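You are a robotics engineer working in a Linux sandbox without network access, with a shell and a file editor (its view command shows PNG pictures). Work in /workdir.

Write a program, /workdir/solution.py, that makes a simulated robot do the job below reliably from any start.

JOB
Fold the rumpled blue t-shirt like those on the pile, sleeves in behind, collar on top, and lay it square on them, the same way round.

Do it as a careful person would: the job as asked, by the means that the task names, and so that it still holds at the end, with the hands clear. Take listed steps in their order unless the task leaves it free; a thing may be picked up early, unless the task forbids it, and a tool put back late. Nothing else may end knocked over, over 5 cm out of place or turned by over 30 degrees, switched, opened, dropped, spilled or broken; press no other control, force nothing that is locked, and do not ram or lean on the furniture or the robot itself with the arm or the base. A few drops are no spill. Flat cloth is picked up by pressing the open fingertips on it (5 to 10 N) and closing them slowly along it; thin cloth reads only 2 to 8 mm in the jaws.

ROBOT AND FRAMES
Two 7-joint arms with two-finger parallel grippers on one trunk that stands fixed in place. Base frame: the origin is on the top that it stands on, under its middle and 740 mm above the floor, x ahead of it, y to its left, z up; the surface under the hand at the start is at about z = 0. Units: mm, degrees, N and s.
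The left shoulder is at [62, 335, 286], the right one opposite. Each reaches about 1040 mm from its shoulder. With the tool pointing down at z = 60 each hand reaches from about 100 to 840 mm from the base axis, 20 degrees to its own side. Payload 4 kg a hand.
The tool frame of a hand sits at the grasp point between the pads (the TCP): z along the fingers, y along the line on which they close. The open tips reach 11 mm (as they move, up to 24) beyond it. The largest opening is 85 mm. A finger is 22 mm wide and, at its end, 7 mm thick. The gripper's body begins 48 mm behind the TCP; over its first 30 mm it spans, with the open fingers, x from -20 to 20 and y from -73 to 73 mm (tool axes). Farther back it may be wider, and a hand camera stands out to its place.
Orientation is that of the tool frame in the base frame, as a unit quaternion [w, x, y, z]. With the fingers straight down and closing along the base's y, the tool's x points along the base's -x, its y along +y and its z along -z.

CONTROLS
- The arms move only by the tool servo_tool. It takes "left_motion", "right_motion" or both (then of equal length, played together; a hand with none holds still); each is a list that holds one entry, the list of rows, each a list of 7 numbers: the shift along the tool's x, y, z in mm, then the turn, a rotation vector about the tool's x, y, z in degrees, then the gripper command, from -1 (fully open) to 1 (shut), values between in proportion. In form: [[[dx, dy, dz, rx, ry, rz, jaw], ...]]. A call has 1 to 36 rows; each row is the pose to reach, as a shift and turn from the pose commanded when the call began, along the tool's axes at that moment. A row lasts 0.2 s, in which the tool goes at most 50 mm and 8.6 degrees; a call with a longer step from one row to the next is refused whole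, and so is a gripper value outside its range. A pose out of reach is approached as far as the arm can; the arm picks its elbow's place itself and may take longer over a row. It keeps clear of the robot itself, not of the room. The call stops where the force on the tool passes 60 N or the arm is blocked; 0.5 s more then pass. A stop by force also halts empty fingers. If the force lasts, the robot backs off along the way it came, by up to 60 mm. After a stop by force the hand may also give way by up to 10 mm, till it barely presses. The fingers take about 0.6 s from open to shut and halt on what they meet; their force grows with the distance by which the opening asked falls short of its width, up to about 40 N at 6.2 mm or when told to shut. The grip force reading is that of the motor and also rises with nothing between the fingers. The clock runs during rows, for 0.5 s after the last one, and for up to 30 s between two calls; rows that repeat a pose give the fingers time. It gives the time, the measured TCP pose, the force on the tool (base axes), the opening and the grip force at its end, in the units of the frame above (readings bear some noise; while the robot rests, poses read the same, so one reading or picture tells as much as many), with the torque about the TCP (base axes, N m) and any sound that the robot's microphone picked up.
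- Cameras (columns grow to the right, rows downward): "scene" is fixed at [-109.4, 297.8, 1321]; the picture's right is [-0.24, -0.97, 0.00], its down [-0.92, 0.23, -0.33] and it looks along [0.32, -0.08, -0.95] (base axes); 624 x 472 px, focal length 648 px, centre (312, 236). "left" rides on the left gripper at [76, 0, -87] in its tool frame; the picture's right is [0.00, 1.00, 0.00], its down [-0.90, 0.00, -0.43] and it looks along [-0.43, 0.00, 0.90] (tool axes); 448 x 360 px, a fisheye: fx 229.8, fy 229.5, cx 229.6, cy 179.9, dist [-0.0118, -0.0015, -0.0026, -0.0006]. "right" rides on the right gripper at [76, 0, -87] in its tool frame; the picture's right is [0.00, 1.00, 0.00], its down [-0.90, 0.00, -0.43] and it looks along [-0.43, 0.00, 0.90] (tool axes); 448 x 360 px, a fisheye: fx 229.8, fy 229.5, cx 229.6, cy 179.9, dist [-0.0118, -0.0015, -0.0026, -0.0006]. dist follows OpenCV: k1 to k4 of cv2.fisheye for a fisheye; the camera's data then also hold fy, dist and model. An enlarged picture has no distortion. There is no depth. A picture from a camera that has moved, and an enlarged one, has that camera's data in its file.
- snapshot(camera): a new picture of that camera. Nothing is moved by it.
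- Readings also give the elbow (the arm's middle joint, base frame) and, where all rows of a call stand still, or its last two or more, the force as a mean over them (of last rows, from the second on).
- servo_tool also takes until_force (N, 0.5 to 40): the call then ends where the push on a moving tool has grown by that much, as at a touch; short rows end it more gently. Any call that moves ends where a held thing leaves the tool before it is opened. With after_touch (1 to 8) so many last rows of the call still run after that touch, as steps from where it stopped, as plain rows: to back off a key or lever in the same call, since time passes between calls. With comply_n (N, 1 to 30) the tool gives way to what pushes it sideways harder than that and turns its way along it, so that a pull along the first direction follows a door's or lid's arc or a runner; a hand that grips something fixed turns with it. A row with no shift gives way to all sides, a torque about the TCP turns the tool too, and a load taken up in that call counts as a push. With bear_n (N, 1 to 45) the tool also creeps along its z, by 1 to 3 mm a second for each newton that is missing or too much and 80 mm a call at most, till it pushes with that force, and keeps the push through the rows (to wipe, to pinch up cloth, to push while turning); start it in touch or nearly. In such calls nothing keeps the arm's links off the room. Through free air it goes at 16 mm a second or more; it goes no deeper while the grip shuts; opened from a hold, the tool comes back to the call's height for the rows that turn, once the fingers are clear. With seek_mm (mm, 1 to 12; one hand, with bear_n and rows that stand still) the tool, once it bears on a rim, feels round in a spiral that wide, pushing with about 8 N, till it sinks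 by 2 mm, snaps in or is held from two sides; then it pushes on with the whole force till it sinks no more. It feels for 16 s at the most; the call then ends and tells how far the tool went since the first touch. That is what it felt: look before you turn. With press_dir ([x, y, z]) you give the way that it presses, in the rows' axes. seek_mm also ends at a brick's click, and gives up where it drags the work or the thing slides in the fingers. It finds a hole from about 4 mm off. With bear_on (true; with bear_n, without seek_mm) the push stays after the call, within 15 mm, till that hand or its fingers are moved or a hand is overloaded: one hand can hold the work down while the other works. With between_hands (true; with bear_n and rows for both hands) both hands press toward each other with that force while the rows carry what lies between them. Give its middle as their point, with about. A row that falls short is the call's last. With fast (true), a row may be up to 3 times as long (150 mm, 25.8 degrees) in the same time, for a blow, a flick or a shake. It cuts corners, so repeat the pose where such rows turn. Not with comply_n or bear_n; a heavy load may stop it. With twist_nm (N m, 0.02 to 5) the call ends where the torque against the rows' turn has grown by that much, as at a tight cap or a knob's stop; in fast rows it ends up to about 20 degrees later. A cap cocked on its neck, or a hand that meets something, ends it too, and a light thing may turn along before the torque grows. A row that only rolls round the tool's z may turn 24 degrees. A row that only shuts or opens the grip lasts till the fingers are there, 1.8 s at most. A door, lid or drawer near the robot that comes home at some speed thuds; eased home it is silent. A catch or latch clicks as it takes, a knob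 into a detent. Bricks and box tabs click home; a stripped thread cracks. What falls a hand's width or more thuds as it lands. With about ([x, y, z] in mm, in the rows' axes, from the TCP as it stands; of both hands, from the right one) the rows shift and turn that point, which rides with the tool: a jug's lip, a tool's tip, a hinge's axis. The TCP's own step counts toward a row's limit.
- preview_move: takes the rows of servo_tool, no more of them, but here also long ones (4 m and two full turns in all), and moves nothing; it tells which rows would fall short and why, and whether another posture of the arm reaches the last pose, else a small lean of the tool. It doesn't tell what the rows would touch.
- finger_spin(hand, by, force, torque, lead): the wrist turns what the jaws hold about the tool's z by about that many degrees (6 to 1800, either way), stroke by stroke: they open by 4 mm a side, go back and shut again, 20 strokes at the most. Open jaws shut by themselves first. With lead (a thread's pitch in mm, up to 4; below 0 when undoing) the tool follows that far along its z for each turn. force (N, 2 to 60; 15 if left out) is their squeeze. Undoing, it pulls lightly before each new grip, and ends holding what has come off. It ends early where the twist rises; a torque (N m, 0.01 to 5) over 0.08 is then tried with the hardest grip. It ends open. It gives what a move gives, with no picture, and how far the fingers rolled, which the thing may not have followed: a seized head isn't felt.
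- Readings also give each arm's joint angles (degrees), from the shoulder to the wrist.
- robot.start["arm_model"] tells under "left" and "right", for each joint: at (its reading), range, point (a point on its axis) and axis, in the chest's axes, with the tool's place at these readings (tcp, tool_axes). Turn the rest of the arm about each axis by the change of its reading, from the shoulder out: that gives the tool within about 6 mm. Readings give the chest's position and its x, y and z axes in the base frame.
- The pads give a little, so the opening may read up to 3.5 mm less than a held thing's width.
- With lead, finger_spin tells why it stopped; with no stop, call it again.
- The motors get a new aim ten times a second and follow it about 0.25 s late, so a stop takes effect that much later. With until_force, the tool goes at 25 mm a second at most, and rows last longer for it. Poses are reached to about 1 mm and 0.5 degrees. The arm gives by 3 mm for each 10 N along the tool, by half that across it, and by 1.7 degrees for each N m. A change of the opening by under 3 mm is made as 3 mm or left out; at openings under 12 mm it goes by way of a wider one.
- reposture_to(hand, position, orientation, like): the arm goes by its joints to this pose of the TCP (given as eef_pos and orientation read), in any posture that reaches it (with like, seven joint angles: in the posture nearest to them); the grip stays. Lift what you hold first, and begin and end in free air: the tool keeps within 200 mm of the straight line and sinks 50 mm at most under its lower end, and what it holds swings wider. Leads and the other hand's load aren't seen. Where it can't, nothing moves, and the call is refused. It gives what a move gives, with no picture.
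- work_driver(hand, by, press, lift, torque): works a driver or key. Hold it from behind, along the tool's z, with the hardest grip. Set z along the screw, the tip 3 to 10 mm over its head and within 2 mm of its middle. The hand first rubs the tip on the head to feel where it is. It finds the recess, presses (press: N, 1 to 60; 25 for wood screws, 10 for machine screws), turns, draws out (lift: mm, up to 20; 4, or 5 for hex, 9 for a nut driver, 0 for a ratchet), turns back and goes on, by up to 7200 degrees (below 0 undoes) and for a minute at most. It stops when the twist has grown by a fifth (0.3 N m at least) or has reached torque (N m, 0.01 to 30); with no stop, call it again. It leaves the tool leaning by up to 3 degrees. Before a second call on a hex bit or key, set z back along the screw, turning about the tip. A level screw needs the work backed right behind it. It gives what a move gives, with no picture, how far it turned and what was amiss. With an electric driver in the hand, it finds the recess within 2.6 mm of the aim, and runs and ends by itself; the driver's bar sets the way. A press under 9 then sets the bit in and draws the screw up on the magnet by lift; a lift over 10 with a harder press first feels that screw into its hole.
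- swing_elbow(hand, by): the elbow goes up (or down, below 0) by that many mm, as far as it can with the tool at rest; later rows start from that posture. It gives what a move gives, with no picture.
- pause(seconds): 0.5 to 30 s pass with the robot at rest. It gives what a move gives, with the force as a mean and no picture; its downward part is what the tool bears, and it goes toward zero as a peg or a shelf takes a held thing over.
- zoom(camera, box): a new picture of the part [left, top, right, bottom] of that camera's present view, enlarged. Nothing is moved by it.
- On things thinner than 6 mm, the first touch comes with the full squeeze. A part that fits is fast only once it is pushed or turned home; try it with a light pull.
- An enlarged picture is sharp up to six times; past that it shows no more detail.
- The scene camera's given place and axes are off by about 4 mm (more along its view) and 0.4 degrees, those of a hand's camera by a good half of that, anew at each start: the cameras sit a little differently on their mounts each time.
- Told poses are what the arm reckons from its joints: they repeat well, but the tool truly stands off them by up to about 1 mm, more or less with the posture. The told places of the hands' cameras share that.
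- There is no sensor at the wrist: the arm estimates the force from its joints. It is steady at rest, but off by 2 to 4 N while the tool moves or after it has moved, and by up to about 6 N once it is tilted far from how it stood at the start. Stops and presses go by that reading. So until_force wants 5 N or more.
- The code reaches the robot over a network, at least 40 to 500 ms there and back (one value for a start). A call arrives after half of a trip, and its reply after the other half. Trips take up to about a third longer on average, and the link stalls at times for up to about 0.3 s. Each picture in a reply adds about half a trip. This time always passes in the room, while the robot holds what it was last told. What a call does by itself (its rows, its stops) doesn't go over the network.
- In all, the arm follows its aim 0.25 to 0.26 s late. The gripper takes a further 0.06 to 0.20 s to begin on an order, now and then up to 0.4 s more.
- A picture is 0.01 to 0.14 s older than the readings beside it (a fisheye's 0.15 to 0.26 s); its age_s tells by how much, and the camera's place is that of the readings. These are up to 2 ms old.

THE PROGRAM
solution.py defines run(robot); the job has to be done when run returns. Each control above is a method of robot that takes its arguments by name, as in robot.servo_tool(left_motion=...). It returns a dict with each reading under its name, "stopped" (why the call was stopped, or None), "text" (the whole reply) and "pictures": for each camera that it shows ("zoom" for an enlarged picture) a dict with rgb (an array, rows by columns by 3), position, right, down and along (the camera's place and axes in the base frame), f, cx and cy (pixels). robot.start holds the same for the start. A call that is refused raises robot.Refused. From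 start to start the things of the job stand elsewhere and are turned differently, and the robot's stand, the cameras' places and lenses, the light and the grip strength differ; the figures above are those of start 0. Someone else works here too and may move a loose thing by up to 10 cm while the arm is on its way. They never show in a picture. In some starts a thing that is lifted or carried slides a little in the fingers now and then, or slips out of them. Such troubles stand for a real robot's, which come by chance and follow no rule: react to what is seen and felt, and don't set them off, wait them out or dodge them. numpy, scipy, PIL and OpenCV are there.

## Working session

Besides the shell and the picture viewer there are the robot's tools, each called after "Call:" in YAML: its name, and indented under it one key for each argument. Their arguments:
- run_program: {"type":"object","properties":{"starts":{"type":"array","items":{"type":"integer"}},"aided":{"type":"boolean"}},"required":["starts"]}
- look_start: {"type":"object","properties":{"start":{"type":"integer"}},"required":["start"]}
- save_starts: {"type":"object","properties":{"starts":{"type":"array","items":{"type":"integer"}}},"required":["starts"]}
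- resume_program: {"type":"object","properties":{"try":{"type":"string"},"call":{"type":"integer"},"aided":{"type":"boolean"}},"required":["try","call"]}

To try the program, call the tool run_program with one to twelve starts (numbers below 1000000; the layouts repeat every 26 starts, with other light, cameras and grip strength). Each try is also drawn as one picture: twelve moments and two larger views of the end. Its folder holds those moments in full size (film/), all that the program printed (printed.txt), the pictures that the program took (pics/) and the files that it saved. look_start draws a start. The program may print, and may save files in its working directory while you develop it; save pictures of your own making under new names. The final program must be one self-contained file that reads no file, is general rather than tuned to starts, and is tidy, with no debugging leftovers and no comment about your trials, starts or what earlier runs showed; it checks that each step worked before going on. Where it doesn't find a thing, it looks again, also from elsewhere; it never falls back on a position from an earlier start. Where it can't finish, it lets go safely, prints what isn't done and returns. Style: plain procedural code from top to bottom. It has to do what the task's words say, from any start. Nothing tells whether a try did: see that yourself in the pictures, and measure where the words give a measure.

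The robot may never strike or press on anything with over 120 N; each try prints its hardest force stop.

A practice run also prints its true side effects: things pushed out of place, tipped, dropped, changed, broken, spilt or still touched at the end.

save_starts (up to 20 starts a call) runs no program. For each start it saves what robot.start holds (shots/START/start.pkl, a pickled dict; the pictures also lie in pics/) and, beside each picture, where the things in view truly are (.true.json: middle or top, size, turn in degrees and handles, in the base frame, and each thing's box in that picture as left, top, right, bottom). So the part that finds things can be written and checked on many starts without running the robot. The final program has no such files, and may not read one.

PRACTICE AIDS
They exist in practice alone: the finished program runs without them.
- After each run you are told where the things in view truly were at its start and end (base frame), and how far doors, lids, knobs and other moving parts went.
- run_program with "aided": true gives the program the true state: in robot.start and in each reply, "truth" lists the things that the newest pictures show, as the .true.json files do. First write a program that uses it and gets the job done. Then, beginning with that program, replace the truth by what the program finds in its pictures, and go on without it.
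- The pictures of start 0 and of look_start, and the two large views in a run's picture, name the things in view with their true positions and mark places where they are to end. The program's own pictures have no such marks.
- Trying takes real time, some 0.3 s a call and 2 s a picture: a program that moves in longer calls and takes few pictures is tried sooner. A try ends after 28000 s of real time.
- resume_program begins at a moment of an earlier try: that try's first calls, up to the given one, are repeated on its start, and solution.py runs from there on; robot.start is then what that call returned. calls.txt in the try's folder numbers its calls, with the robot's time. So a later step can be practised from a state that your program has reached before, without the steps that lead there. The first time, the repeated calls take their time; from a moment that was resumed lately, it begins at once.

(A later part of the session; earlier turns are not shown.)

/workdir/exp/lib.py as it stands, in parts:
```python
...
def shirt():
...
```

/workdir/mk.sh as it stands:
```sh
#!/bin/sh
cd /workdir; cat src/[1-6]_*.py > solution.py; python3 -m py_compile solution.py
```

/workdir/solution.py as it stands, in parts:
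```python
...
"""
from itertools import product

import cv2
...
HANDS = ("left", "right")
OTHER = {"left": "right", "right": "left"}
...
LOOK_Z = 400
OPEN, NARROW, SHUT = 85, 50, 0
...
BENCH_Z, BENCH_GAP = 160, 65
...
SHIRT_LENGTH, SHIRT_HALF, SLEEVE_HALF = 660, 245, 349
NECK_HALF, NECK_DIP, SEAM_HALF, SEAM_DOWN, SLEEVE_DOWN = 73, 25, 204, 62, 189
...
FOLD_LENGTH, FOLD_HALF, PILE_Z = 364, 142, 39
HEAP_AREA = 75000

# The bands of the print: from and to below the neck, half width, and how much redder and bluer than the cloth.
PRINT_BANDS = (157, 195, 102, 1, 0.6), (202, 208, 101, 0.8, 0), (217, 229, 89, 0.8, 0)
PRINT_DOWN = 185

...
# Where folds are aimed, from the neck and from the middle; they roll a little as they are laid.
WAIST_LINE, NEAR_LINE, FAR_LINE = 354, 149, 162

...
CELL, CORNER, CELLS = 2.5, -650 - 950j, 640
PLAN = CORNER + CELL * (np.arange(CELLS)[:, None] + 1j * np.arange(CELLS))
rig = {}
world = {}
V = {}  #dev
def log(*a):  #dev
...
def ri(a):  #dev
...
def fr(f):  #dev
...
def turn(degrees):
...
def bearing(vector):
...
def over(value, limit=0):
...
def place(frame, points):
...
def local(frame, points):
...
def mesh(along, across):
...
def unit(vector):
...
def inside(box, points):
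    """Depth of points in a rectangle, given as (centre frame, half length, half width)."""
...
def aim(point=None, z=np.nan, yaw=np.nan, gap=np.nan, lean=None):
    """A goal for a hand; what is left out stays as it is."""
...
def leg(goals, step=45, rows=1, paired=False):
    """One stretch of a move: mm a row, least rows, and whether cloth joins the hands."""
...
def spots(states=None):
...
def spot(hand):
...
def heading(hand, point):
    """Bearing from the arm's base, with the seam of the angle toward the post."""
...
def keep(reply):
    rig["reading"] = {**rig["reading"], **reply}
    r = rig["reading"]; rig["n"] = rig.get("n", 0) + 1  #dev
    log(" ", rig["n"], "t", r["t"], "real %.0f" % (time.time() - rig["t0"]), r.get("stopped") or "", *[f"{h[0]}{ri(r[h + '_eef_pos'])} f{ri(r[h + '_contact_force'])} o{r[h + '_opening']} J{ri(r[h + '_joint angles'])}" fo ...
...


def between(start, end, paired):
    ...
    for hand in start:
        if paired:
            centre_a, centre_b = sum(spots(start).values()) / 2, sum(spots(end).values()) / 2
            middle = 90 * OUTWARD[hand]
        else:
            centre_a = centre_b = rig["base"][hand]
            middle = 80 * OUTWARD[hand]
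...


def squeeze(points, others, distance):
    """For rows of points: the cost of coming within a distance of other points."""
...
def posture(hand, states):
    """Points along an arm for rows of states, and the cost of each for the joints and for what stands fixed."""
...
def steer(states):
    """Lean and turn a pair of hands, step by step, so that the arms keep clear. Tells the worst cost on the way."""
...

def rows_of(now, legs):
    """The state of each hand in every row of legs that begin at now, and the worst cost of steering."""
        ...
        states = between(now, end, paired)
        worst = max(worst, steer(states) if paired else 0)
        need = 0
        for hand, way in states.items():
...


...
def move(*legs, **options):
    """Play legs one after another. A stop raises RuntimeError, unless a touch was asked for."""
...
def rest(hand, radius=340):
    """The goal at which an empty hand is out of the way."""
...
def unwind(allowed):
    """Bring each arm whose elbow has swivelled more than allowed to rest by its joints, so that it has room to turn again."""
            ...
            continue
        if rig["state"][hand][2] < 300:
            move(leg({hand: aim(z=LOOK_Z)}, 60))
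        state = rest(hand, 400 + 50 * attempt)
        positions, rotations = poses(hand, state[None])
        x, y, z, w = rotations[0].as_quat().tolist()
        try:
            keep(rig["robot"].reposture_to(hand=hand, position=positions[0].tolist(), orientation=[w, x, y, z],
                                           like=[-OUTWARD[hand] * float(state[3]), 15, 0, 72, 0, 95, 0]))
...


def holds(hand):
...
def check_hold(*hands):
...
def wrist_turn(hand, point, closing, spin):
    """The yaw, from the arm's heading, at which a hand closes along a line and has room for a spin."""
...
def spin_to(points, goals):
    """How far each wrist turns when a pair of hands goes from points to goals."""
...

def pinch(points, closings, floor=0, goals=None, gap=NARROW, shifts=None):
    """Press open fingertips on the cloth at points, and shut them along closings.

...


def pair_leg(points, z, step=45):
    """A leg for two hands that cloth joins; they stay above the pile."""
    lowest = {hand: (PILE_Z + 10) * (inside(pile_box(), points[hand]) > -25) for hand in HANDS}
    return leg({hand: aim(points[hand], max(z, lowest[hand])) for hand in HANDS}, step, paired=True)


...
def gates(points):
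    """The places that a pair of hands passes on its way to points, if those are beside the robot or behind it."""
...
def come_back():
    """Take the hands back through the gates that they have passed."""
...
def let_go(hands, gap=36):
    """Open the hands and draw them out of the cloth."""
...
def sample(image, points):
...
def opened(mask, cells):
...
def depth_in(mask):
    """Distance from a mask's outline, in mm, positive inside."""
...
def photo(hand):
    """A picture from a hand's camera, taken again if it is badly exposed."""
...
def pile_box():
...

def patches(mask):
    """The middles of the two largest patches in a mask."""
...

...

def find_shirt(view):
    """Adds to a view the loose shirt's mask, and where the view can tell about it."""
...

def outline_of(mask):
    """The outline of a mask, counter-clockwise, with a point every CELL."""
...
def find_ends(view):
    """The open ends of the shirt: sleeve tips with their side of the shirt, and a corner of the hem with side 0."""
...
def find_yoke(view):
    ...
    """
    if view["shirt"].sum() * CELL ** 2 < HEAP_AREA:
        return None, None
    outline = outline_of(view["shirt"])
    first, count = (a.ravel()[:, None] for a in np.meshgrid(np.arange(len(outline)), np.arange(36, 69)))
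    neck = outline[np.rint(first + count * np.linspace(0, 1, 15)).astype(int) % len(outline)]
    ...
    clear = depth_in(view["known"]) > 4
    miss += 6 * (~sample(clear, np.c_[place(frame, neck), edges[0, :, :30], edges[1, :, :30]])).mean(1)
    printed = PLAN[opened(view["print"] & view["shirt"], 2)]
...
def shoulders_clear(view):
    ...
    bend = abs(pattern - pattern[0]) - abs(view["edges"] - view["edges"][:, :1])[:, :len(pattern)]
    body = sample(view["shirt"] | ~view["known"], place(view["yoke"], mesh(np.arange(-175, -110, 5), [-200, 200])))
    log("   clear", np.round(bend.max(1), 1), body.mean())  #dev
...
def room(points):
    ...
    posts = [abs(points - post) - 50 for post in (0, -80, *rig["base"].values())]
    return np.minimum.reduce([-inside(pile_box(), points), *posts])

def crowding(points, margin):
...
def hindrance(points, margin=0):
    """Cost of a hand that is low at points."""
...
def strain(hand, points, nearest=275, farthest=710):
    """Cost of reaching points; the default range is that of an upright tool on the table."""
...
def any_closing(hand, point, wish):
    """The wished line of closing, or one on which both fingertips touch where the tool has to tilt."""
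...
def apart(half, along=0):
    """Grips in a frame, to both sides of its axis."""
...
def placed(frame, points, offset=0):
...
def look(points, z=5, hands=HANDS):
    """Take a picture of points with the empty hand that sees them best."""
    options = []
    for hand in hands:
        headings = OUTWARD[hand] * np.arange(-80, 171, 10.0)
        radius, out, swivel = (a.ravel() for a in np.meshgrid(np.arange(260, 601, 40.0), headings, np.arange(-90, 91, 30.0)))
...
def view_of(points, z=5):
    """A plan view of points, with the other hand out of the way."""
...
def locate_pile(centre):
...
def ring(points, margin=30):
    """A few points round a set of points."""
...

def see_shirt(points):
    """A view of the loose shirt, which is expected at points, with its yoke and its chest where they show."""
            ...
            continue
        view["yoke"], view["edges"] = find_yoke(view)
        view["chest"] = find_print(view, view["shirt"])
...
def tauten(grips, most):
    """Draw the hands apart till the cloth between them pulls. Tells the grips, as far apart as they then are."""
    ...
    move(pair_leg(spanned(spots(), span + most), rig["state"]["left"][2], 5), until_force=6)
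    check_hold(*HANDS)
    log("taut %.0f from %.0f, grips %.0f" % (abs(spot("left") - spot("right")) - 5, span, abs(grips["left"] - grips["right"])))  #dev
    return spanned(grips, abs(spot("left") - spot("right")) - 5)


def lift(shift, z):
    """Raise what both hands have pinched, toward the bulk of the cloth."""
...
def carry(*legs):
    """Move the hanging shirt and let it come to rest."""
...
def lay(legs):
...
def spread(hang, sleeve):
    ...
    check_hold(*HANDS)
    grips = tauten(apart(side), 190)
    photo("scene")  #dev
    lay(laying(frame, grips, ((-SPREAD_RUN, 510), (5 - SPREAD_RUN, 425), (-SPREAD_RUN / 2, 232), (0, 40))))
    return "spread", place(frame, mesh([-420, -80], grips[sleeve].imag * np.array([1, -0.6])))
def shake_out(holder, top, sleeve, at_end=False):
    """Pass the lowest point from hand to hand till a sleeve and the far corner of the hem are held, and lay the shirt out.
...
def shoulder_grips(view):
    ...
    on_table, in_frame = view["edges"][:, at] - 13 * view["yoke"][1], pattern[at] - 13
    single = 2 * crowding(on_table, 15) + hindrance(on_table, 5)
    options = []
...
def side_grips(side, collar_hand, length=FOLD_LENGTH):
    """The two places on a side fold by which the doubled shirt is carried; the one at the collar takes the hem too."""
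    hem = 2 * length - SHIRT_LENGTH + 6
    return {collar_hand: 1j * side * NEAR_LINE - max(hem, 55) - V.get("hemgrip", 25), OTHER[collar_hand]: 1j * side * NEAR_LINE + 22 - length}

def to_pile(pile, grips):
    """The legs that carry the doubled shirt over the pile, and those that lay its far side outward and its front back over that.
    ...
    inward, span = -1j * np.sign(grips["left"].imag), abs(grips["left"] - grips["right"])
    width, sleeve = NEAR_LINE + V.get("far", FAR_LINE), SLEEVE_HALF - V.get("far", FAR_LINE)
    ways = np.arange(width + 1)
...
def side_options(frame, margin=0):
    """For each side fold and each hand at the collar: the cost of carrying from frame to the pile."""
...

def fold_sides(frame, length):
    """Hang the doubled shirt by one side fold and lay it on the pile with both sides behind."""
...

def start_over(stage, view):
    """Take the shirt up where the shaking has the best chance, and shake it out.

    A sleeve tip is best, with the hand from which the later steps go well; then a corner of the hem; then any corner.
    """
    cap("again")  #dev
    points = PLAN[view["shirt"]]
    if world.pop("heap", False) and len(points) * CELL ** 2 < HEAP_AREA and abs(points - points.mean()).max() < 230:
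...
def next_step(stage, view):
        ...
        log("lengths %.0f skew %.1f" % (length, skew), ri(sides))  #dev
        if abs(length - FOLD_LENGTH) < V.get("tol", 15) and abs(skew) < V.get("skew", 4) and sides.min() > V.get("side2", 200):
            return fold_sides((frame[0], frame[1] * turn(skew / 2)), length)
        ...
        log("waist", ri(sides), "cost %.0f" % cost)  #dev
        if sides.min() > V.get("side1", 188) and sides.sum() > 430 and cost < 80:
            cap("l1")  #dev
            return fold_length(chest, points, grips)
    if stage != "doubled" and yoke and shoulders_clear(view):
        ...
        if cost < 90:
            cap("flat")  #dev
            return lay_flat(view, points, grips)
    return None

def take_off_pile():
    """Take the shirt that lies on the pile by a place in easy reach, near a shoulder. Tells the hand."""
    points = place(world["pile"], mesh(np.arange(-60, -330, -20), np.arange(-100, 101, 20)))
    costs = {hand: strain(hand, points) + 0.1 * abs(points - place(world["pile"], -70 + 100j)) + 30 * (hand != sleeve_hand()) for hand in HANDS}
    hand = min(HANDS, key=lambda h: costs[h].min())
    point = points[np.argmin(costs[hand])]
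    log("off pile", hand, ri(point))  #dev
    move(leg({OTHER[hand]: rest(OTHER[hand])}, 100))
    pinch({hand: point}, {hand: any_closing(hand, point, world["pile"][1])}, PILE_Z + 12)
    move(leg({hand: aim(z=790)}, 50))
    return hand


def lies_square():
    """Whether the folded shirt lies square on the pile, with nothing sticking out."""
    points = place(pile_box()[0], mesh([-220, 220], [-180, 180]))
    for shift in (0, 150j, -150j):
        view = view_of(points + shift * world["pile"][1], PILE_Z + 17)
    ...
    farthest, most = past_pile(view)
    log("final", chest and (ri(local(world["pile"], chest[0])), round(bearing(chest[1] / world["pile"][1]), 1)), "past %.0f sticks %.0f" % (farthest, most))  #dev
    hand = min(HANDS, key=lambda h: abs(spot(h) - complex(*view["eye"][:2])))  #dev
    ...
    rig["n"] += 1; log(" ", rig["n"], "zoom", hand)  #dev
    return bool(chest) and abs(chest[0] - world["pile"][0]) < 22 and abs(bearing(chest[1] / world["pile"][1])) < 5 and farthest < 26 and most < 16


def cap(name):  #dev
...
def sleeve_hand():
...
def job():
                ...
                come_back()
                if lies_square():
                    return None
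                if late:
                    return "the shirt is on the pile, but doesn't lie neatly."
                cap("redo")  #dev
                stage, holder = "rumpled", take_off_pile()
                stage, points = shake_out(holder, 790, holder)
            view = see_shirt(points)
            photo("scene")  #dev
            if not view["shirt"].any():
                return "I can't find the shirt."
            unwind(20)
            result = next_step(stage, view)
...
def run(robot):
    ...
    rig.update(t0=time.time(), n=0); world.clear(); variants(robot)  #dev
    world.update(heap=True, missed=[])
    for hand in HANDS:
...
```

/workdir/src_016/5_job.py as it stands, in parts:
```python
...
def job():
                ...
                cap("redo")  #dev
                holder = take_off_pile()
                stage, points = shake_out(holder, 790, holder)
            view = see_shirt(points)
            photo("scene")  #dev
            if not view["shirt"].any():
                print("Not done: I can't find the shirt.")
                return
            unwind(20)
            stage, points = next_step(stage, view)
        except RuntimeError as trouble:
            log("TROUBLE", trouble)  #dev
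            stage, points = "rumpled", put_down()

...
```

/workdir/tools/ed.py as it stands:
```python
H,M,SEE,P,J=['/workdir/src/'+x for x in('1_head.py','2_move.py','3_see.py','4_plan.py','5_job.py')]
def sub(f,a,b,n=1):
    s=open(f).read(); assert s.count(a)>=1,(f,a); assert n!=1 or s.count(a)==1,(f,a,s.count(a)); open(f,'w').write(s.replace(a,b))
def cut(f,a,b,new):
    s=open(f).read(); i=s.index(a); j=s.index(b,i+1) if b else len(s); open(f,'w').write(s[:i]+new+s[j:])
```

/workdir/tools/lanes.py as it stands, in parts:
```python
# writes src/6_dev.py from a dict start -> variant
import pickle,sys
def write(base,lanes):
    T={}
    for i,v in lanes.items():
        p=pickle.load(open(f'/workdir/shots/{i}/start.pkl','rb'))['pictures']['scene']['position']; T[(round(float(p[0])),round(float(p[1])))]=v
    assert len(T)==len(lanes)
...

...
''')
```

View /workdir/view/a.png

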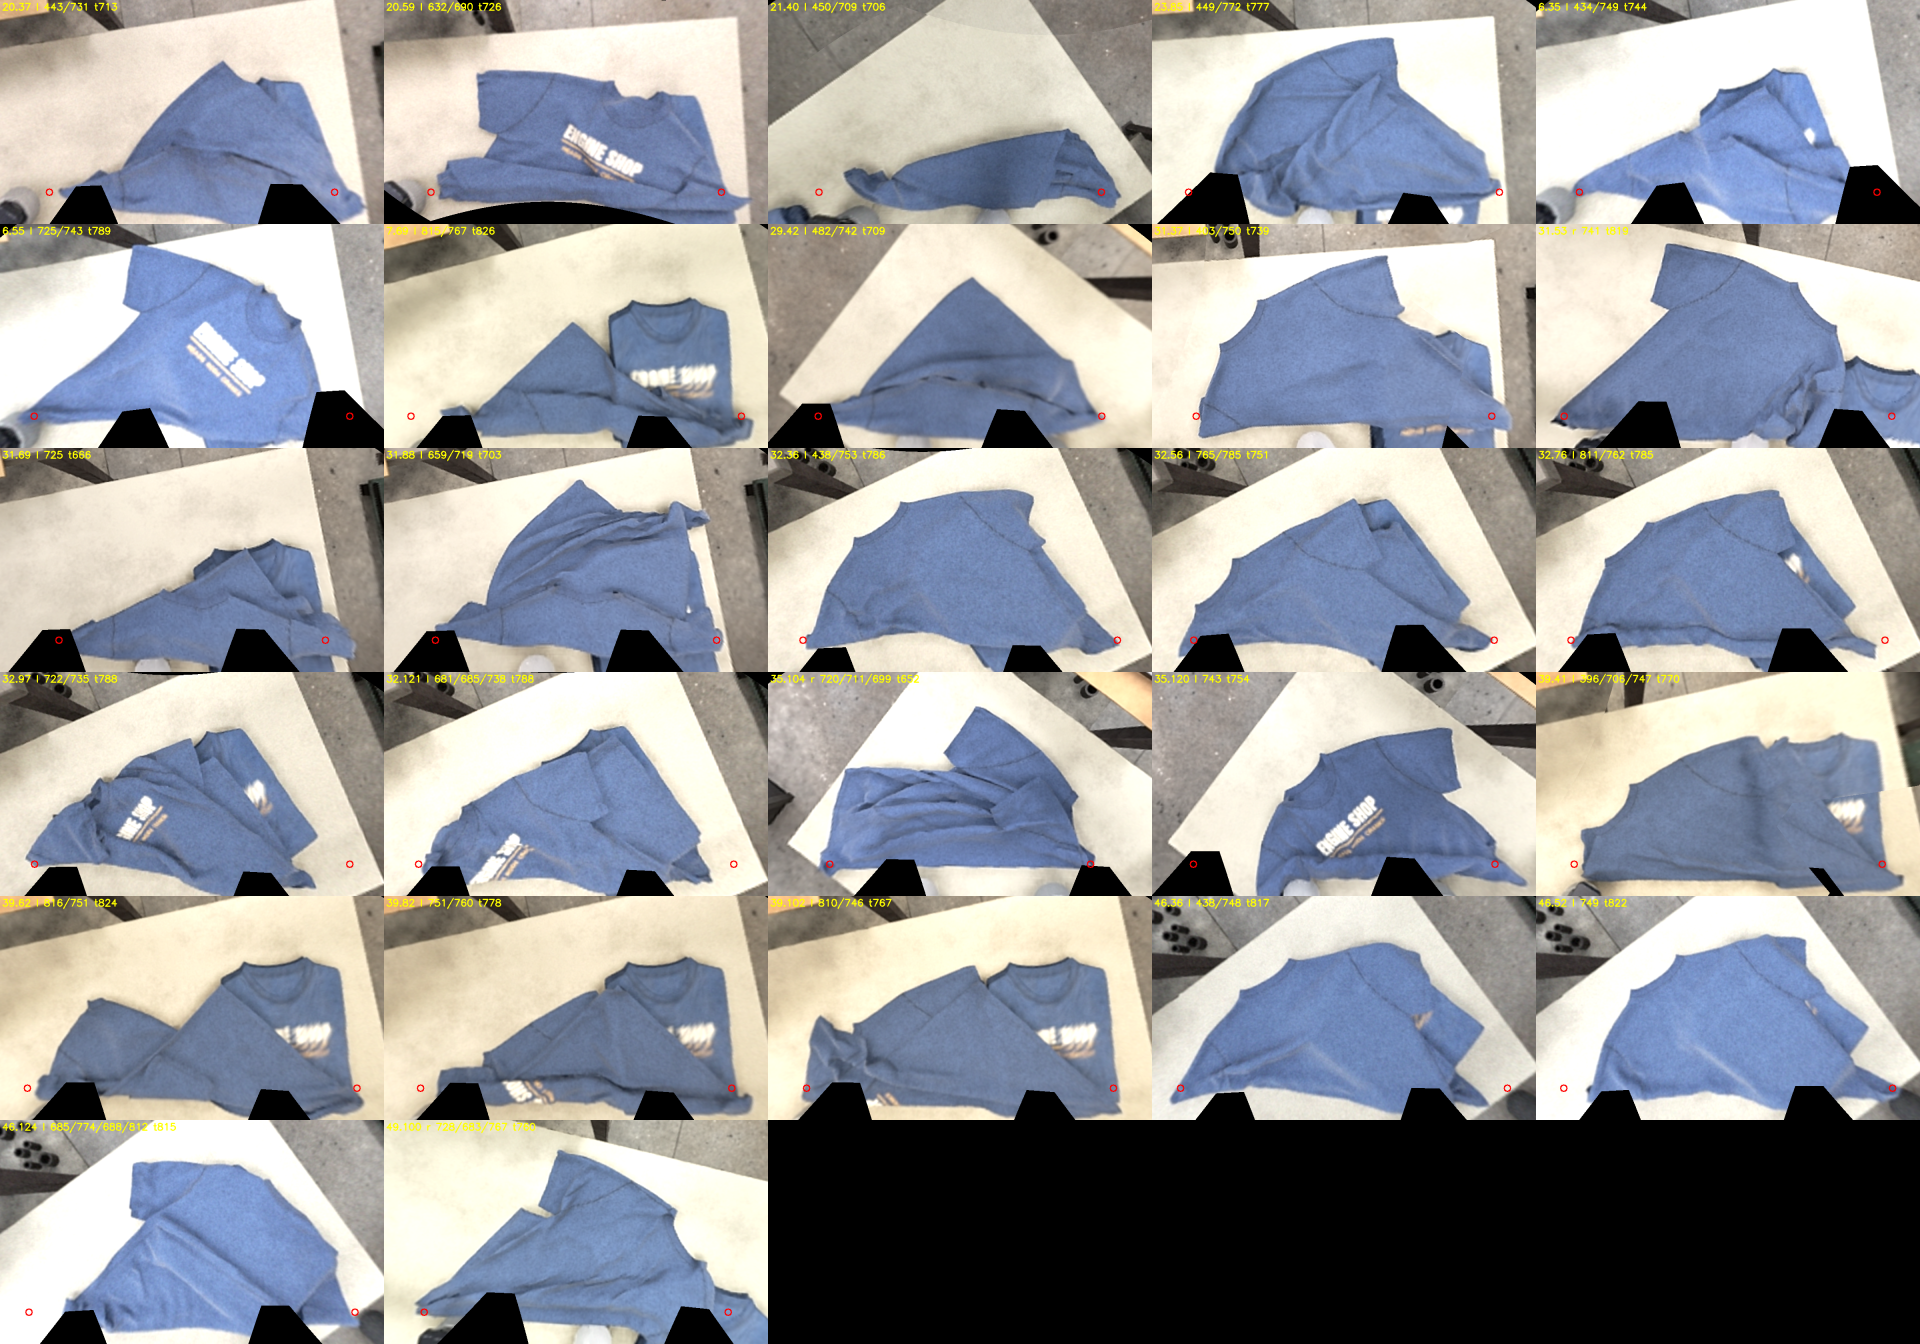

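```bash
cd /workdir; python3 - <<'E'
import sys; sys.path.insert(0,'tools')
from ed import *
# head
sub(H,"from itertools import product\n","from contextlib import suppress\nfrom itertools import product\n")
sub(H,"HEAP_AREA = 75000\n","HEAP_AREA = 75000\n\n# What the jaws read at least when they hold a fold of the doubled shirt.\nDOUBLE_FOLD = 5.8\n")
# move
sub(M,'''    r = rig["reading"]; rig["n"]''','''    cap("all")  #dev
    r = rig["reading"]; rig["n"]''')
sub(M,'''def rows_of(now, legs):''','''def take_turns(states):
    """Let two free hands go together, or one after the other where that keeps the arms farther apart."""
    left, right = (posture(hand, states[hand])[0] for hand in HANDS)
    run = np.arange(len(left))
    early, late = np.r_[run, 0 * run + run[-1]], np.r_[0 * run, run]
    orders = (run, run), (early, late), (late, early)
    costs = [squeeze(left[i], right[j][:, None], 170).max() + 15 * (i is not run) for i, j in orders]
    if np.argmin(costs) or min(costs) > 100: log("   turns", ri(costs))  #dev
    return {hand: states[hand][order] for hand, order in zip(HANDS, orders[np.argmin(costs)])}


def rows_of(now, legs):''')
sub(M,'''        worst = max(worst, steer(states) if paired else 0)
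''','''        if paired:
            worst = max(worst, steer(states))
        elif len(goals) > 1:
            states = take_turns(states)
''')
sub(M,'''        if rig["state"][hand][2] < 300:
            move(leg({hand: aim(z=LOOK_Z)}, 60))
        state = rest(hand, 400 + 50 * attempt)
''','''        if rig["state"][hand][2] < 300:
            with suppress(RuntimeError):
                move(leg({hand: aim(z=LOOK_Z)}, 60))
        state = rest(hand, 400 + 50 * attempt)
        if holds(hand):
            state[2], state[4] = 600, SHUT
''')
cut(M,"def pinch(points, closings","def pair_leg",'''def gather(points, approach, press=7, shifts=None):
    """After the legs of an approach, press the open fingertips on the cloth at points and shut them."""
    floors = {hand: (PILE_Z + 10) * (in_pile(point) > -35) for hand, point in points.items()}
    move(*approach, *[leg({hand: aim(z=floors[hand] + z) for hand in points}, step) for z, step in ((55, 70), (16, 30), (3, 10))])
    shifts = shifts or dict.fromkeys(points, 0)
    try:
        move(leg({hand: aim() for hand in points}, rows=2),
             leg({hand: aim(spot(hand) + 0.6 * shifts[hand], gap=20) for hand in points}, rows=3),
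             leg({hand: aim(spot(hand) + shifts[hand], gap=SHUT) for hand in points}), bear_n=press)
    except RuntimeError:
        move(leg({hand: aim(gap=SHUT) for hand in points}))
    check_hold(*points)


def pinch(points, closings, goals=None, gap=NARROW, **options):
    """Pinch the cloth at points, with the fingers shutting along closings.

    A pair of hands is turned so that it can go on to goals. Near the bench a hand leans away from it.
    """
    above = {}
    for hand, point in points.items():
        yaw = heading(hand, point) + wrist_turn(hand, point, closings[hand], spin_to(points, goals)[hand] if goals else 0)
        lean = np.clip(0.45 * (inside(world["bench"], point) + 135), 0, 24) * (world["bench"][0][1] / turn(yaw)).real * turn(yaw)
        above[hand] = aim(point, 240, yaw, gap, lean)
    gather(points, [leg(above, 100)], **options)


''')
sub(M,"(inside(pile_box(), points[hand]) > -25)","(in_pile(points[hand]) > -25)")
# see
sub(SEE,'''def patches(mask):''','''def in_pile(points):
    """Depth of points in the pile's outline, with its sloping shoulders."""
    at = local(world["pile"], points)
    slope = over(abs(at.imag), NECK_HALF) * SEAM_DOWN / (SEAM_HALF - NECK_HALF)
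    return np.minimum(inside(pile_box(), points), -0.9 * (at.real + slope))


def patches(mask):''')
cut(SEE,"def find_shirt(view):","def outline_of",'''def piece(mask, core):
    """The connected part of a mask that holds the most of core, unless that is a mere scrap."""
    labels, _ = ndimage.label(opened(mask, 5))
    sizes = np.bincount(labels[core], minlength=2)[1:] * CELL ** 2
    return ndimage.binary_dilation((labels == 1 + np.argmax(sizes)) & (sizes.max() > 2500), iterations=4) & mask


def find_shirt(view):
    """Adds to a view where it can tell about the loose shirt, the shirt's mask there, and its silhouette, which may take in the pile."""
    eye = complex(*view["eye"][:2])
    at_top = in_pile(eye + (PLAN - eye) * (view["eye"][2] - PILE_Z) / (view["eye"][2] - view["z"]))
    on_table = view["seen"] & (inside(world["table"], PLAN) > -15)
    view["pile_moved"] = (view["table"] & ~view["cloth"] & (at_top > 15)).sum() * CELL ** 2 > 3000
    view["known"] = on_table & (np.maximum(in_pile(PLAN), at_top) < -13)
    view["shirt"] = piece(view["cloth"] & view["known"], view["known"])
    view["silhouette"] = piece(view["cloth"] & on_table, view["shirt"]) | view["shirt"]
    return view


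''')
sub(SEE,'''    if view["shirt"].sum() * CELL ** 2 < HEAP_AREA:
        return None, None
    outline = outline_of(view["shirt"])
    first''','''    outline = outline_of(view["silhouette"])
    first''')
sub(SEE,"    miss += 6 * (~sample(clear,","    miss += 9 * (~sample(clear,")
sub(SEE,"mesh(np.arange(-175, -110, 5), [-200, 200])","mesh(np.arange(-165, -110, 5), [-200, 200])")
s=open(SEE).read().rstrip('\n')+'''


def creases(view, chest):
    """The area of the creases on top of the folded shirt, away from its rim, its collar and its print."""
    shade, at = np.log(np.maximum(view["blue"], 0.02)), local(chest, PLAN)
    ridges = abs(ndimage.gaussian_filter(shade, 1) - ndimage.gaussian_filter(shade, 3)) > 0.06
    top = (depth_in(view["cloth"]) > 22) & (inside(pile_box(), PLAN) > 5) & (at.real < -70)
    return (ridges & top & (abs(at + 5) > 118) & (inside(((-192, 1), 62, 125), at) < 0)).sum() * CELL ** 2


'''
open(SEE,'w').write(s)
# plan
sub(P,"np.minimum.reduce([-inside(pile_box(), points), *posts])","np.minimum.reduce([-in_pile(points), *posts])")
# job
cut(J,"def see_shirt(points):","        view[\"yoke\"], view[\"edges\"]",'''def seek_shirt(points):
    """A view of the loose shirt, which is looked for at points and then all over the table."""
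    parts = [place(world["table"][0], along + mesh([-250, 250], [-300, 300])) for along in (0, 350, -350)]
    for area in (ring(points), *parts):
        view = find_shirt(view_of(area))
        if view["pile_moved"]:
            log("PILE MOVED")  #dev
            locate_pile(pile_box()[0][0])
            view = find_shirt(view)
        if view["shirt"].any():
            return view
    return None


def see_shirt(points):
    """A view of the loose shirt, which is expected at points, with its yoke and its chest where they show; or None."""
    for _ in range(3):
        view = seek_shirt(points)
        if view is None:
            break
''')
sub(J,'''    check_hold(*HANDS)
    photo("scene")  #dev


def laying''','''    check_hold(*HANDS)


def laying''')
sub(J,'''    grips = tauten(apart(side), 190)
    photo("scene")  #dev
''','''    grips = tauten(apart(side), 190)
    world["held"] = frame, abs(grips["left"] - grips["right"])
''')
sub(J,"single = 2 * crowding(on_table, 15) + hindrance(on_table, 5)","single = np.minimum(2 * crowding(on_table, 15), 70) + hindrance(on_table, 5)")
cut(J,"def fold_sides(frame, length):","def start_over",'''def take_hem(hand, point, way):
    """Pinch farther along a way till the jaws hold the hem under the chest too. Tells how much farther."""
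    farther = 0
    while farther < 30 and rig["reading"][hand + "_opening"] < DOUBLE_FOLD:
        farther += 15
        log("hem missed", rig["reading"][hand + "_opening"])  #dev
        with suppress(RuntimeError):
            move(leg({hand: aim(gap=NARROW)}, rows=4), bear_n=5)
        gather({hand: point}, [leg({hand: aim(z=rig["state"][hand][2] + 30, gap=NARROW)}, 20), leg({hand: aim(point + farther * way)})], press=10)
    return farther


def fold_sides(frame, length):
    """Hang the doubled shirt by one side fold and lay it on the pile with both sides behind."""
    locate_pile(pile_box()[0][0])
    costs = side_options(frame)
    side, collar_hand = min(costs, key=costs.get)
    grips = side_grips(side, collar_hand, length)
    pile = place(world["pile"], (length - FOLD_LENGTH) / 2 + 3), world["pile"][1]
    log("side fold", fr(frame), side, collar_hand, "cost %.0f" % min(costs.values()), ri(list(placed(frame, grips).values())), "to", fr(pile), ri(list(placed(pile, grips).values())))  #dev
    pinch(placed(frame, grips), dict.fromkeys(HANDS, 1j * frame[1]), goals=placed(pile, grips), press=V.get("press", 9))
    grips[collar_hand] -= take_hem(collar_hand, place(frame, grips[collar_hand]), -frame[1])
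    lift(-200j * side * frame[1], NEAR_LINE + SLEEVE_HALF + 40)
    grips = tauten(grips, 24)
    rig["gates"] = gates(placed(pile, grips, -1j * side * NEAR_LINE))
    there, down = to_pile(pile, grips)
    carry(*there, leg({}, rows=7))
    photo("left"); photo("right")  #dev
    lay(down)
    return "piled", None


def put_down():
    """Lower whatever is held to a free part of the table and let go. Tells where."""
    free = PLAN[::8, ::8].ravel()
    centre = free[np.argmin(crowding(free, 260) + sum(strain(hand, free, 300, 650) for hand in HANDS))]
    for attempt in range(4):
        order = sorted(HANDS, key=lambda hand: (holds(hand), rig["state"][hand][2]))
        try:
            if attempt > 1:
                move(leg({order[0]: aim(gap=NARROW)}, rows=3))
                unwind(0)
                rig["gates"] = []
            elif attempt or max(inside(world["bench"], point) for point in spots().values()) > -BENCH_GAP:
                move(leg({hand: aim(spot(hand) + 40 * unit(centre - spot(hand)), rig["state"][hand][2] + 40) for hand in HANDS}, 20))
            come_back()
            for hand in order:
                if holds(hand) and not holds(OTHER[hand]):
                    move(leg({hand: aim(z=max(rig["state"][hand][2], 700))}))
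                    move(leg({OTHER[hand]: rest(OTHER[hand])}, 80), leg({hand: aim(centre, 760, heading(hand, centre), lean=0j)}, 60),
                         leg({}, rows=3), leg({hand: aim(z=120)}, 60))
                let_go([hand], NARROW)
            break
        except RuntimeError as trouble:
            log("PUT DOWN", attempt, trouble)  #dev
            print("Stopped while putting the shirt down:", trouble)
    return centre + mesh([-250, 250], [-250, 250])


''')
sub(J,'''    A sleeve tip is best, with the hand from which the later steps go well; then a corner of the hem; then any corner.
    """
    cap("again")  #dev
''','''    A sleeve tip is best, with the hand from which the later steps go well; then a corner of the hem; then any corner.
    Farthest from the line by which it was spread lies a sleeve tip, or the hem if both sleeves were held.
    """
''')
sub(J,'''    options = []
    for (end, side), hand in product([(None, 1)] + ([] if stage == "doubled" else find_ends(view)), HANDS):
''','''    options, ends = [], [] if stage == "doubled" else find_ends(view)
    if stage == "spread" and not ends:
        frame, span = world["held"]
        ends = [(points[np.argmin(local(frame, points).real)], int(span > 725))]
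        log("   apex")  #dev
    for (end, side), hand in product([(None, 1)] + ends, HANDS):
''')
sub(J,'''            cap("l1")  #dev\n''','')
sub(J,'''            cap("flat")  #dev\n''','')
cut(J,"def take_off_pile():","def lies_square",'''def take_off_pile():
    """Pinch the shirt that lies on the pile at a place in easy reach, near a shoulder. Tells the hand."""
    points = place(world["pile"], mesh(np.arange(-60, -330, -20), np.arange(-100, 101, 20)))
    wish = 0.1 * abs(points - place(world["pile"], -70 + 100j)) + sum(5 * over(70, abs(points - point)) for point in world["missed"][-3:])
    costs = {hand: wish + strain(hand, points) + 30 * (hand != sleeve_hand()) for hand in HANDS}
    hand = min(HANDS, key=lambda h: costs[h].min())
    point = points[np.argmin(costs[hand])]
    log("off pile", hand, ri(point))  #dev
    world["missed"].append(point)
    unwind(20)
    move(leg({OTHER[hand]: rest(OTHER[hand])}, 100))
    pinch({hand: point}, {hand: any_closing(hand, point, world["pile"][1] * 1j ** len(world["missed"]))}, gap=70, press=10)
    world["missed"].pop()
    return hand


''')
sub(J,'''"past %.0f sticks %.0f" % (farthest, most))''','''"past %.0f sticks %.0f" % (farthest, most), "creases", chest and int(creases(view, chest)))''')
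sub(J,'''    return bool(chest) and abs(chest[0] - world["pile"][0]) < 22 and abs(bearing(chest[1] / world["pile"][1])) < 5 and farthest < 26 and most < 16
''','''    if not chest or creases(view, chest) > 450 * (1 + world["redone"]):
        return False
    return abs(chest[0] - world["pile"][0]) < 22 and abs(bearing(chest[1] / world["pile"][1])) < 5 and farthest < 26 and most < 16
''')
sub(J,'''                if lies_square():
                    return None
''','''                if lies_square() and not (V.get("loop") and not log("SUCCESS")):
                    return None
''')
sub(J,'''                cap("redo")  #dev
                stage, holder = "rumpled", take_off_pile()
                stage, points = shake_out(holder, 790, holder)
            view = see_shirt(points)
            photo("scene")  #dev
            if not view["shirt"].any():
                return "I can't find the shirt."
''','''                holder = take_off_pile()
                stage, world["redone"] = "rumpled", world["redone"] + 1
                move(leg({holder: aim(z=790)}, 50))
                stage, points = shake_out(holder, 790, holder)
            view = see_shirt(points)
            photo("scene")  #dev
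            if view is None:
                if lies_square():
                    return "I can't find the shirt."
                stage = "piled"
                continue
''')
sub(J,"world.update(heap=True, missed=[])","world.update(bench=((5000, 1), 0, 0), heap=True, missed=[], redone=0)")
sub(J,'''V.get("hemgrip", 25)''','''V.get("hemgrip", 38)''')
sub(J,'''V.get("far", FAR_LINE)''','FAR_LINE',2)
sub(J,'''V.get("tol", 15) and abs(skew) < V.get("skew", 4) and sides.min() > V.get("side2", 200)''','15 and abs(skew) < 4 and sides.min() > 200')
sub(J,'''V.get("side1", 188)''','188')
E
./mk.sh; grep -n "V\.\|V\[" solution.py | grep -v "#dev"; python3 tools/dbg.py 017 46.36 46.52 31.53 31.177 32.36 32.56 32.76 32.121 31.37 35.120 39.41 32.144 | cut -c1-200
```

```text
1298:    return {collar_hand: 1j * side * NEAR_LINE - max(hem, 55) - V.get("hemgrip", 38), OTHER[collar_hand]: 1j * side * NEAR_LINE + 22 - length}
1406:    pinch(placed(frame, grips), dict.fromkeys(HANDS, 1j * frame[1]), goals=placed(pile, grips), press=V.get("press", 9))
1566:                if lies_square() and not (V.get("loop") and not log("SUCCESS")):
46.36 83650 ['yoke [537,-98]@41.3 miss 3.4 next 8.5 filled 1.00 dip 12 chord 139 [[-33,-135],[-32,135]] 0', '   clear [2.6 2.4] 1.0']
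46.52 74850 ['yoke [544,-111]@46.2 miss 3.3 next 10.3 filled 1.00 dip 14 chord 136 [[-33,-134],[-30,135]] 0', '   clear [1.9 1.8] 1.0']
31.53 202318 ['yoke [441,-413]@-36.1 miss 2.9 next 9.1 filled 1.00 dip 13 chord 141 [[-33,-136],[-34,135]] 0', '   clear [34.3  2.2] 1.0']
31.177 163356 ['yoke [481,-437]@-25.7 miss 2.7 next 9.3 filled 1.00 dip 13 chord 147 [[-31,-141],[-35,138]] 0', '   clear [1.2 1.9] 1.0']
32.36 75006 ['yoke [487,-46]@57.7 miss 2.5 next 9.5 filled 1.00 dip 15 chord 142 [[-35,-137],[-28,139]] 0', '   clear [0.7 1.8] 1.0']
32.56 62881 ['yoke [309,14]@68.9 miss 2.1 next 10.1 filled 0.96 dip 17 chord 143 [[-30,-140],[-23,142]] 0', '   clear [ 1.  61.2] 1.0']
32.76 76618 ['yoke [428,-11]@60.7 miss 4.3 next 8.7 filled 1.00 dip 8 chord 131 [[-30,-133],[-35,131]] 0', '   clear [1.8 1.7] 1.0']
32.121 49406 ['yoke [269,-14]@65.0 miss 8.9 next 12.2 filled 0.78 dip 9 chord 87 [[-17,-116],[-25,113]] 0']
31.37 140337 ['yoke [389,-165]@45.0 miss 2.3 next 5.7 filled 1.00 dip 15 chord 140 [[-31,-137],[-34,135]] 0', '   clear [1.2 3.2] 1.0']
35.120 161181 ['yoke [363,281]@37.6 miss 3.3 next 10.5 filled 1.00 dip 13 chord 118 [[-32,-124],[-19,129]] [-173,15]', '   clear [3.  3.1] 1.0']
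39.41 112162 ['yoke [228,73]@75.0 miss 5.5 next 10.7 filled 0.98 dip 27 chord 157 [[-16,-149],[-51,125]] 0', '   clear [ 2.6 35.1] 0.5']
32.144 91843 ['yoke [490,-29]@59.5 miss 2.1 next 10.6 filled 1.00 dip 18 chord 141 [[-30,-136],[-22,142]] [-142,56]', '   clear [3.3 0.9] 1.0']
```

View /workdir/view/a.png

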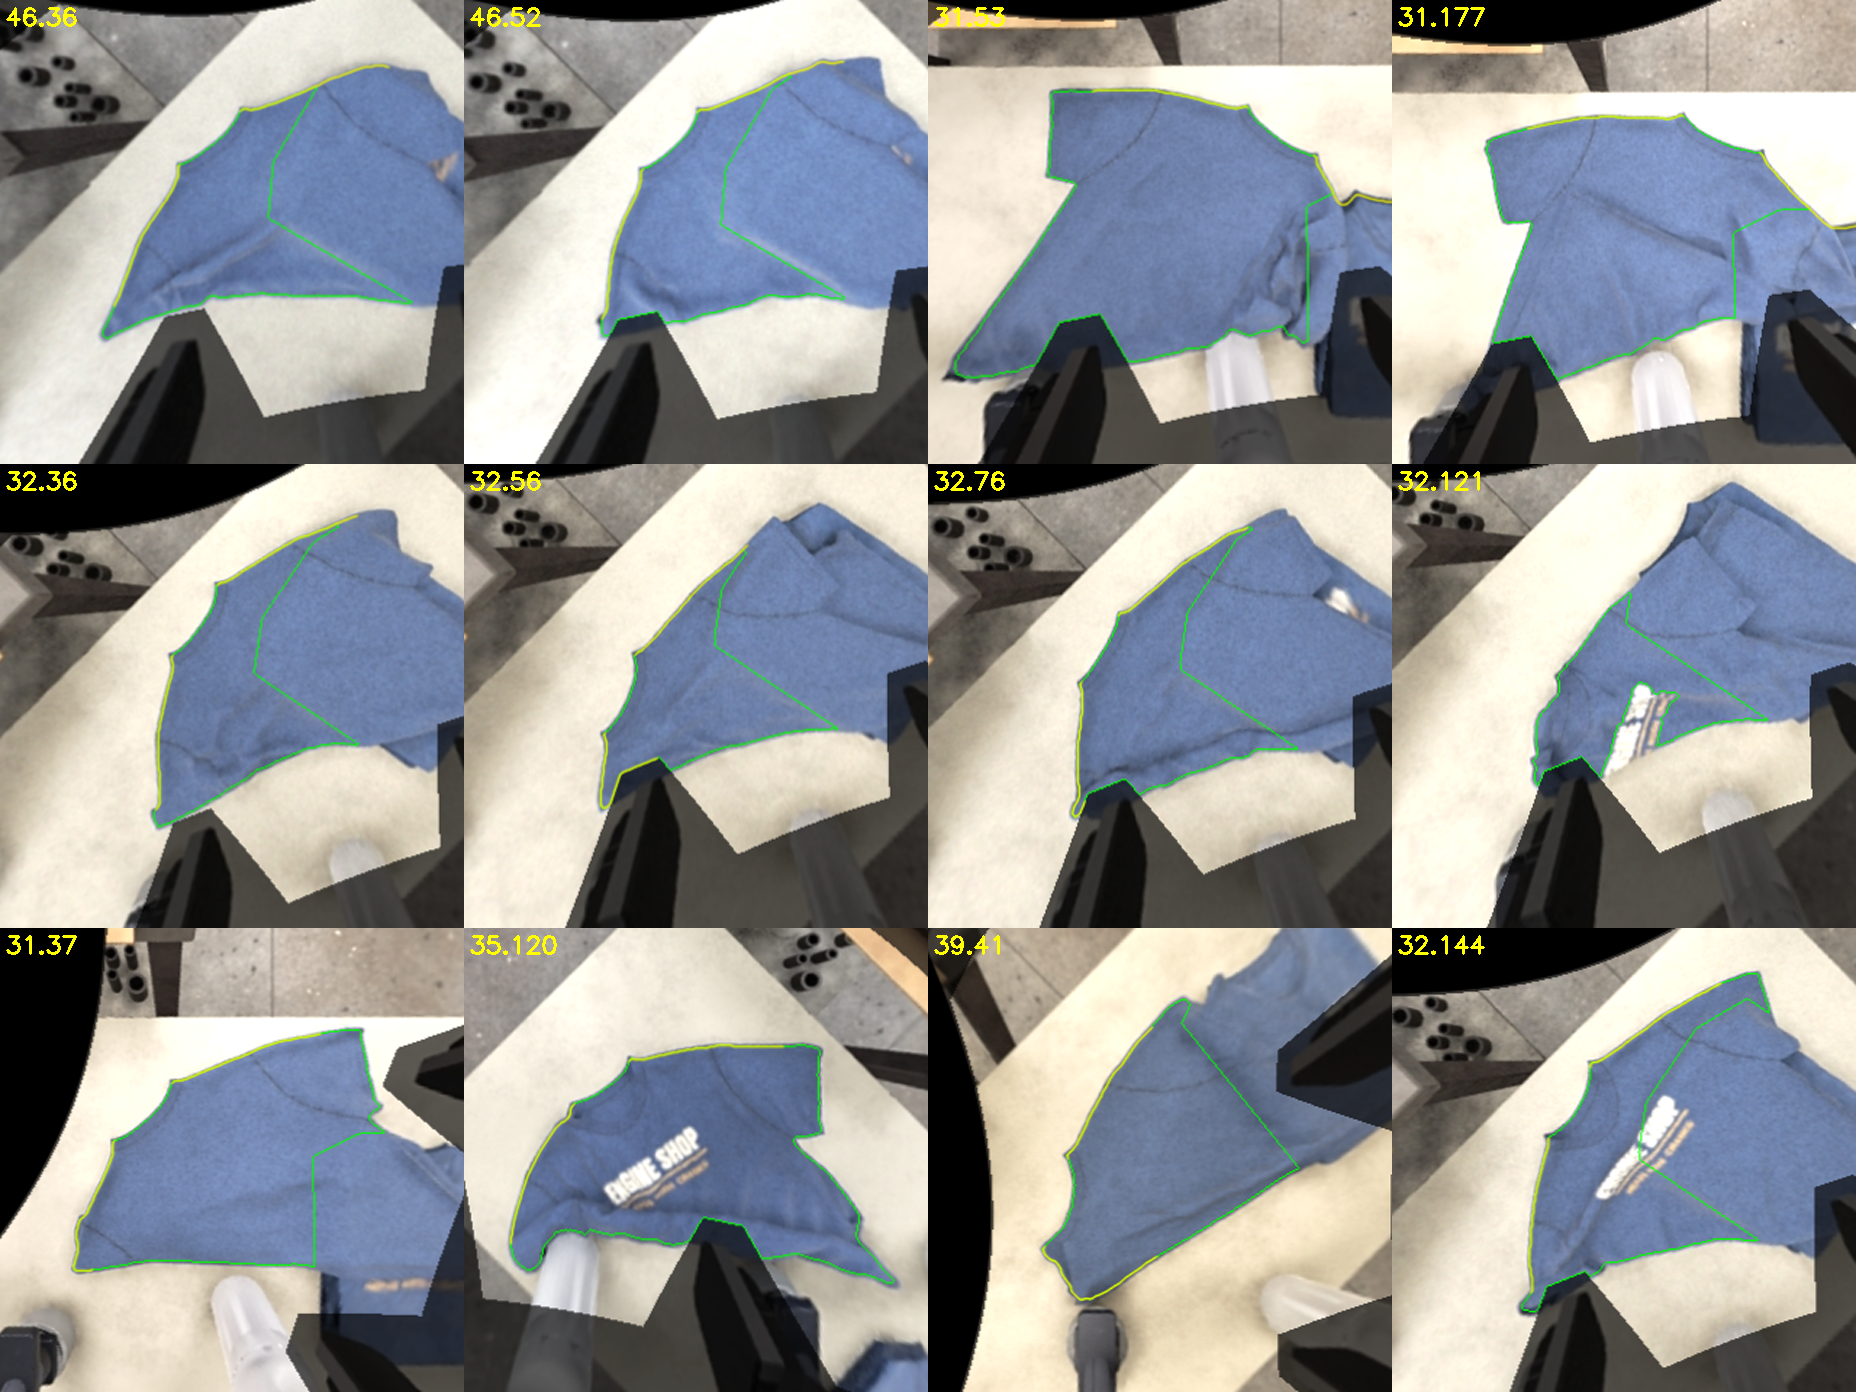

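```bash
cd /workdir; tail -22 tools/mock.py; python3 - <<'E'
import sys; sys.path.insert(0,'tools')
import lanes
lanes.write({'cap_all':150,'loop':1},{})
E
./mk.sh; time OMP_NUM_THREADS=1 IDEAL=1 python3 tools/mock.py 6 0 21 5 2>&1 | tail -20
```

```text
            for h in H: cv2.polylines(im,[np.int32(project(p,np.array([[60,330 if h=='left' else -330,0],s.tip(h)])))],False,(0,0,255) if s.pins[h] else (0,200,0))
            s.film.append(im)
        else:
            x,R=s.pose[camera]; p=dict(s.start['pictures'][camera],position=x+R.apply([76,0,-87]),right=R.apply([0,1,0]),down=R.apply([-.9027,0,-.4302]),along=R.apply([-.4302,0,.9027])); p['rgb']=s.render(p,(360,448))
        s.reply(0.3); return {'pictures':{camera:p}}
def one(i):
    import importlib,solution; importlib.reload(solution); d=f'/tmp/mock/{i}'; os.makedirs(d,exist_ok=True); os.chdir(d); open('log.txt','w'); t=time.time()
    def variants(robot): solution.V.update(tol=25,skew=7)
    def cap(name):
        if name=='redo' or solution.rig['reading']['t']>float(os.environ.get('CAP',500)): raise TimeoutError('CAP')
    solution.variants=variants; solution.cap=cap
    r=Robot(i); solution.run(r); r.snapshot('scene')
    from mont import mont
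    mont(r.film,8,'film.png'); x=r.X(); q=(x[:,0]+1j*x[:,1]-r.pc)/r.pd; W={}
    for w in r.warn:
        for k,v in w.items(): W[k]=min(W.get(k,1e9),v)
    L=open('log.txt').read()
    return f"{i} t={r.r['t']} real={time.time()-t:.0f} along {q.real.min()+186:.0f} {q.real.max()-186:.0f} across {q.imag.min()+143:.0f} {q.imag.max()-143:.0f} spread {L.count('spread')} flat {L.count('lay flat')} L1 {L.count('length fold')} L2 {L.count('side fold')} trouble {L.count('TROUBLE')} {W}"
if __name__=='__main__':
    from multiprocessing import Pool
    with Pool(2) as p:
        for r in p.imap(one,[int(a) for a in sys.argv[1:]]): print(r,flush=True)
6 t=501.4 real=72 along 400 195 across 81 393 spread 4 flat 4 L1 2 L2 0 trouble 0 {'cloth over things': -205, 'cloth on bench': -143, 'mast left': 11, 'off table': -15}
0 t=503.8 real=82 along -199 94 across 392 806 spread 4 flat 4 L1 3 L2 0 trouble 0 {'cloth over things': -90, 'bench left': 3, 'overstretch': 25, 'cloth on bench': -63}
21 t=507.6 real=75 along -293 -153 across 450 858 spread 3 flat 3 L1 2 L2 1 trouble 0 {'overstretch': 36, 'off table': -26}
5 t=502.6 real=76 along 102 169 across 268 660 spread 3 flat 2 L1 2 L2 1 trouble 0 {'cloth over things': -98, 'cloth on bench': -56, 'mast right': 69}
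Not done: EXC                                                         ^^^^^^^^^^^^^^^^^^^^^^^^^
TimeoutError: CAP

Not done: EXC                                                         ^^^^^^^^^^^^^^^^^^^^^^^^^
TimeoutError: CAP

real	2m39.378s
user	4m48.524s
sys	0m9.772s
```

```bash
cd /tmp/mock; grep -n "turns" */log.txt | cut -c1-100 | head -40; grep -n -B6 -A1 "mast left" 6/log.txt | cut -c1-200 | head -50; grep -A12 "^side fold" 21/log.txt | cut -c1-200
```

```text
21/log.txt:37:   turns [140,15,379]
21/log.txt:116:   turns [248,819,263]
21/log.txt:117:   turns [248,263,263]
21/log.txt:118:   turns [248,263,263]
21/log.txt:119:   turns [248,263,263]
21/log.txt:121:   turns [248,263,263]
21/log.txt:122:   turns [248,263,263]
21/log.txt:123:   turns [248,263,263]
21/log.txt:137:   turns [552,567,567]
21/log.txt:153:   turns [125,139,201]
21/log.txt:156:   turns [198,1002,85]
21/log.txt:195:   turns [154,15,219]
21/log.txt:282:   turns [19,56,15]
21/log.txt:295:   turns [220,15,94]
6/log.txt:43:   turns [365,15,64]
6/log.txt:186:   turns [373,15,64]
6/log.txt:281:   turns [905,29,520]
218-  107 t 327.0 real 46 touch l[559,-173,471] f[0,0,0] o5.0 J[36,42,-40,28,33,85,139] r[120,-83,474] f[0,0,0] o5.0 J[12,-11,-47,82,-9,105,-74]
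219-   OFF left [-28,6,1] 3.6 []
220-   OFF right [29,-6,0] 0.1 []
221-taut 454 from 449, grips 440
222-   MOCK WARN {'cloth on bench': -74, 'cloth over things': -123}
223-  108 t 331.2 real 47  l[228,189,708] f[0,0,0] o5.0 J[-25,-24,-1,57,-43,116,31] r[584,-105,706] f[0,0,0] o5.0 J[42,17,44,29,-26,89,127]
224:   MOCK WARN {'cloth on bench': -27, 'mast left': 27}
225-  109 t 336.8 real 49  l[46,-80,59] f[0,0,0] o36.0 J[-53,-59,-112,100,-53,73,-4] r[406,-351,73] f[0,0,0] o36.0 J[18,30,30,124,-27,32,174]
226:   MOCK WARN {'mast left': 11, 'cloth on bench': -18}
227-  110 t 338.8 real 49  l[47,-85,224] f[0,0,0] o36.0 J[-44,-41,-98,97,-42,80,-10] r[406,-351,224] f[0,0,0] o36.0 J[31,12,41,112,-9,59,157]
side fold [494,-128]@12.2 1 left cost 48 [[332,-11],[118,-57]] to [-345,34]@-140.1 [[-147,6],[21,146]]
   turns [248,819,263]
   turns [248,263,263]
   turns [248,263,263]
   turns [248,263,263]
  67 t 187.7 real 27  l[332,-11,27] f[0,0,0] o50.0 J[28,47,-35,107,42,40,79] r[118,-57,27] f[0,0,0] o50.0 J[61,34,-23,137,48,17,-115]
   turns [248,263,263]
   turns [248,263,263]
   turns [248,263,263]
   MOCK grip left [[165.0, 146.0]]
   MOCK grip right [[148.0, 631.0], [148.0, 346.0]]
  68 t 191.5 real 27  l[332,-11,27] f[0,0,0] o5.0 J[28,47,-35,107,42,40,79] r[118,-57,27] f[0,0,0] o5.0 J[61,34,-23,137,48,17,-115]
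hem missed 5.0
```

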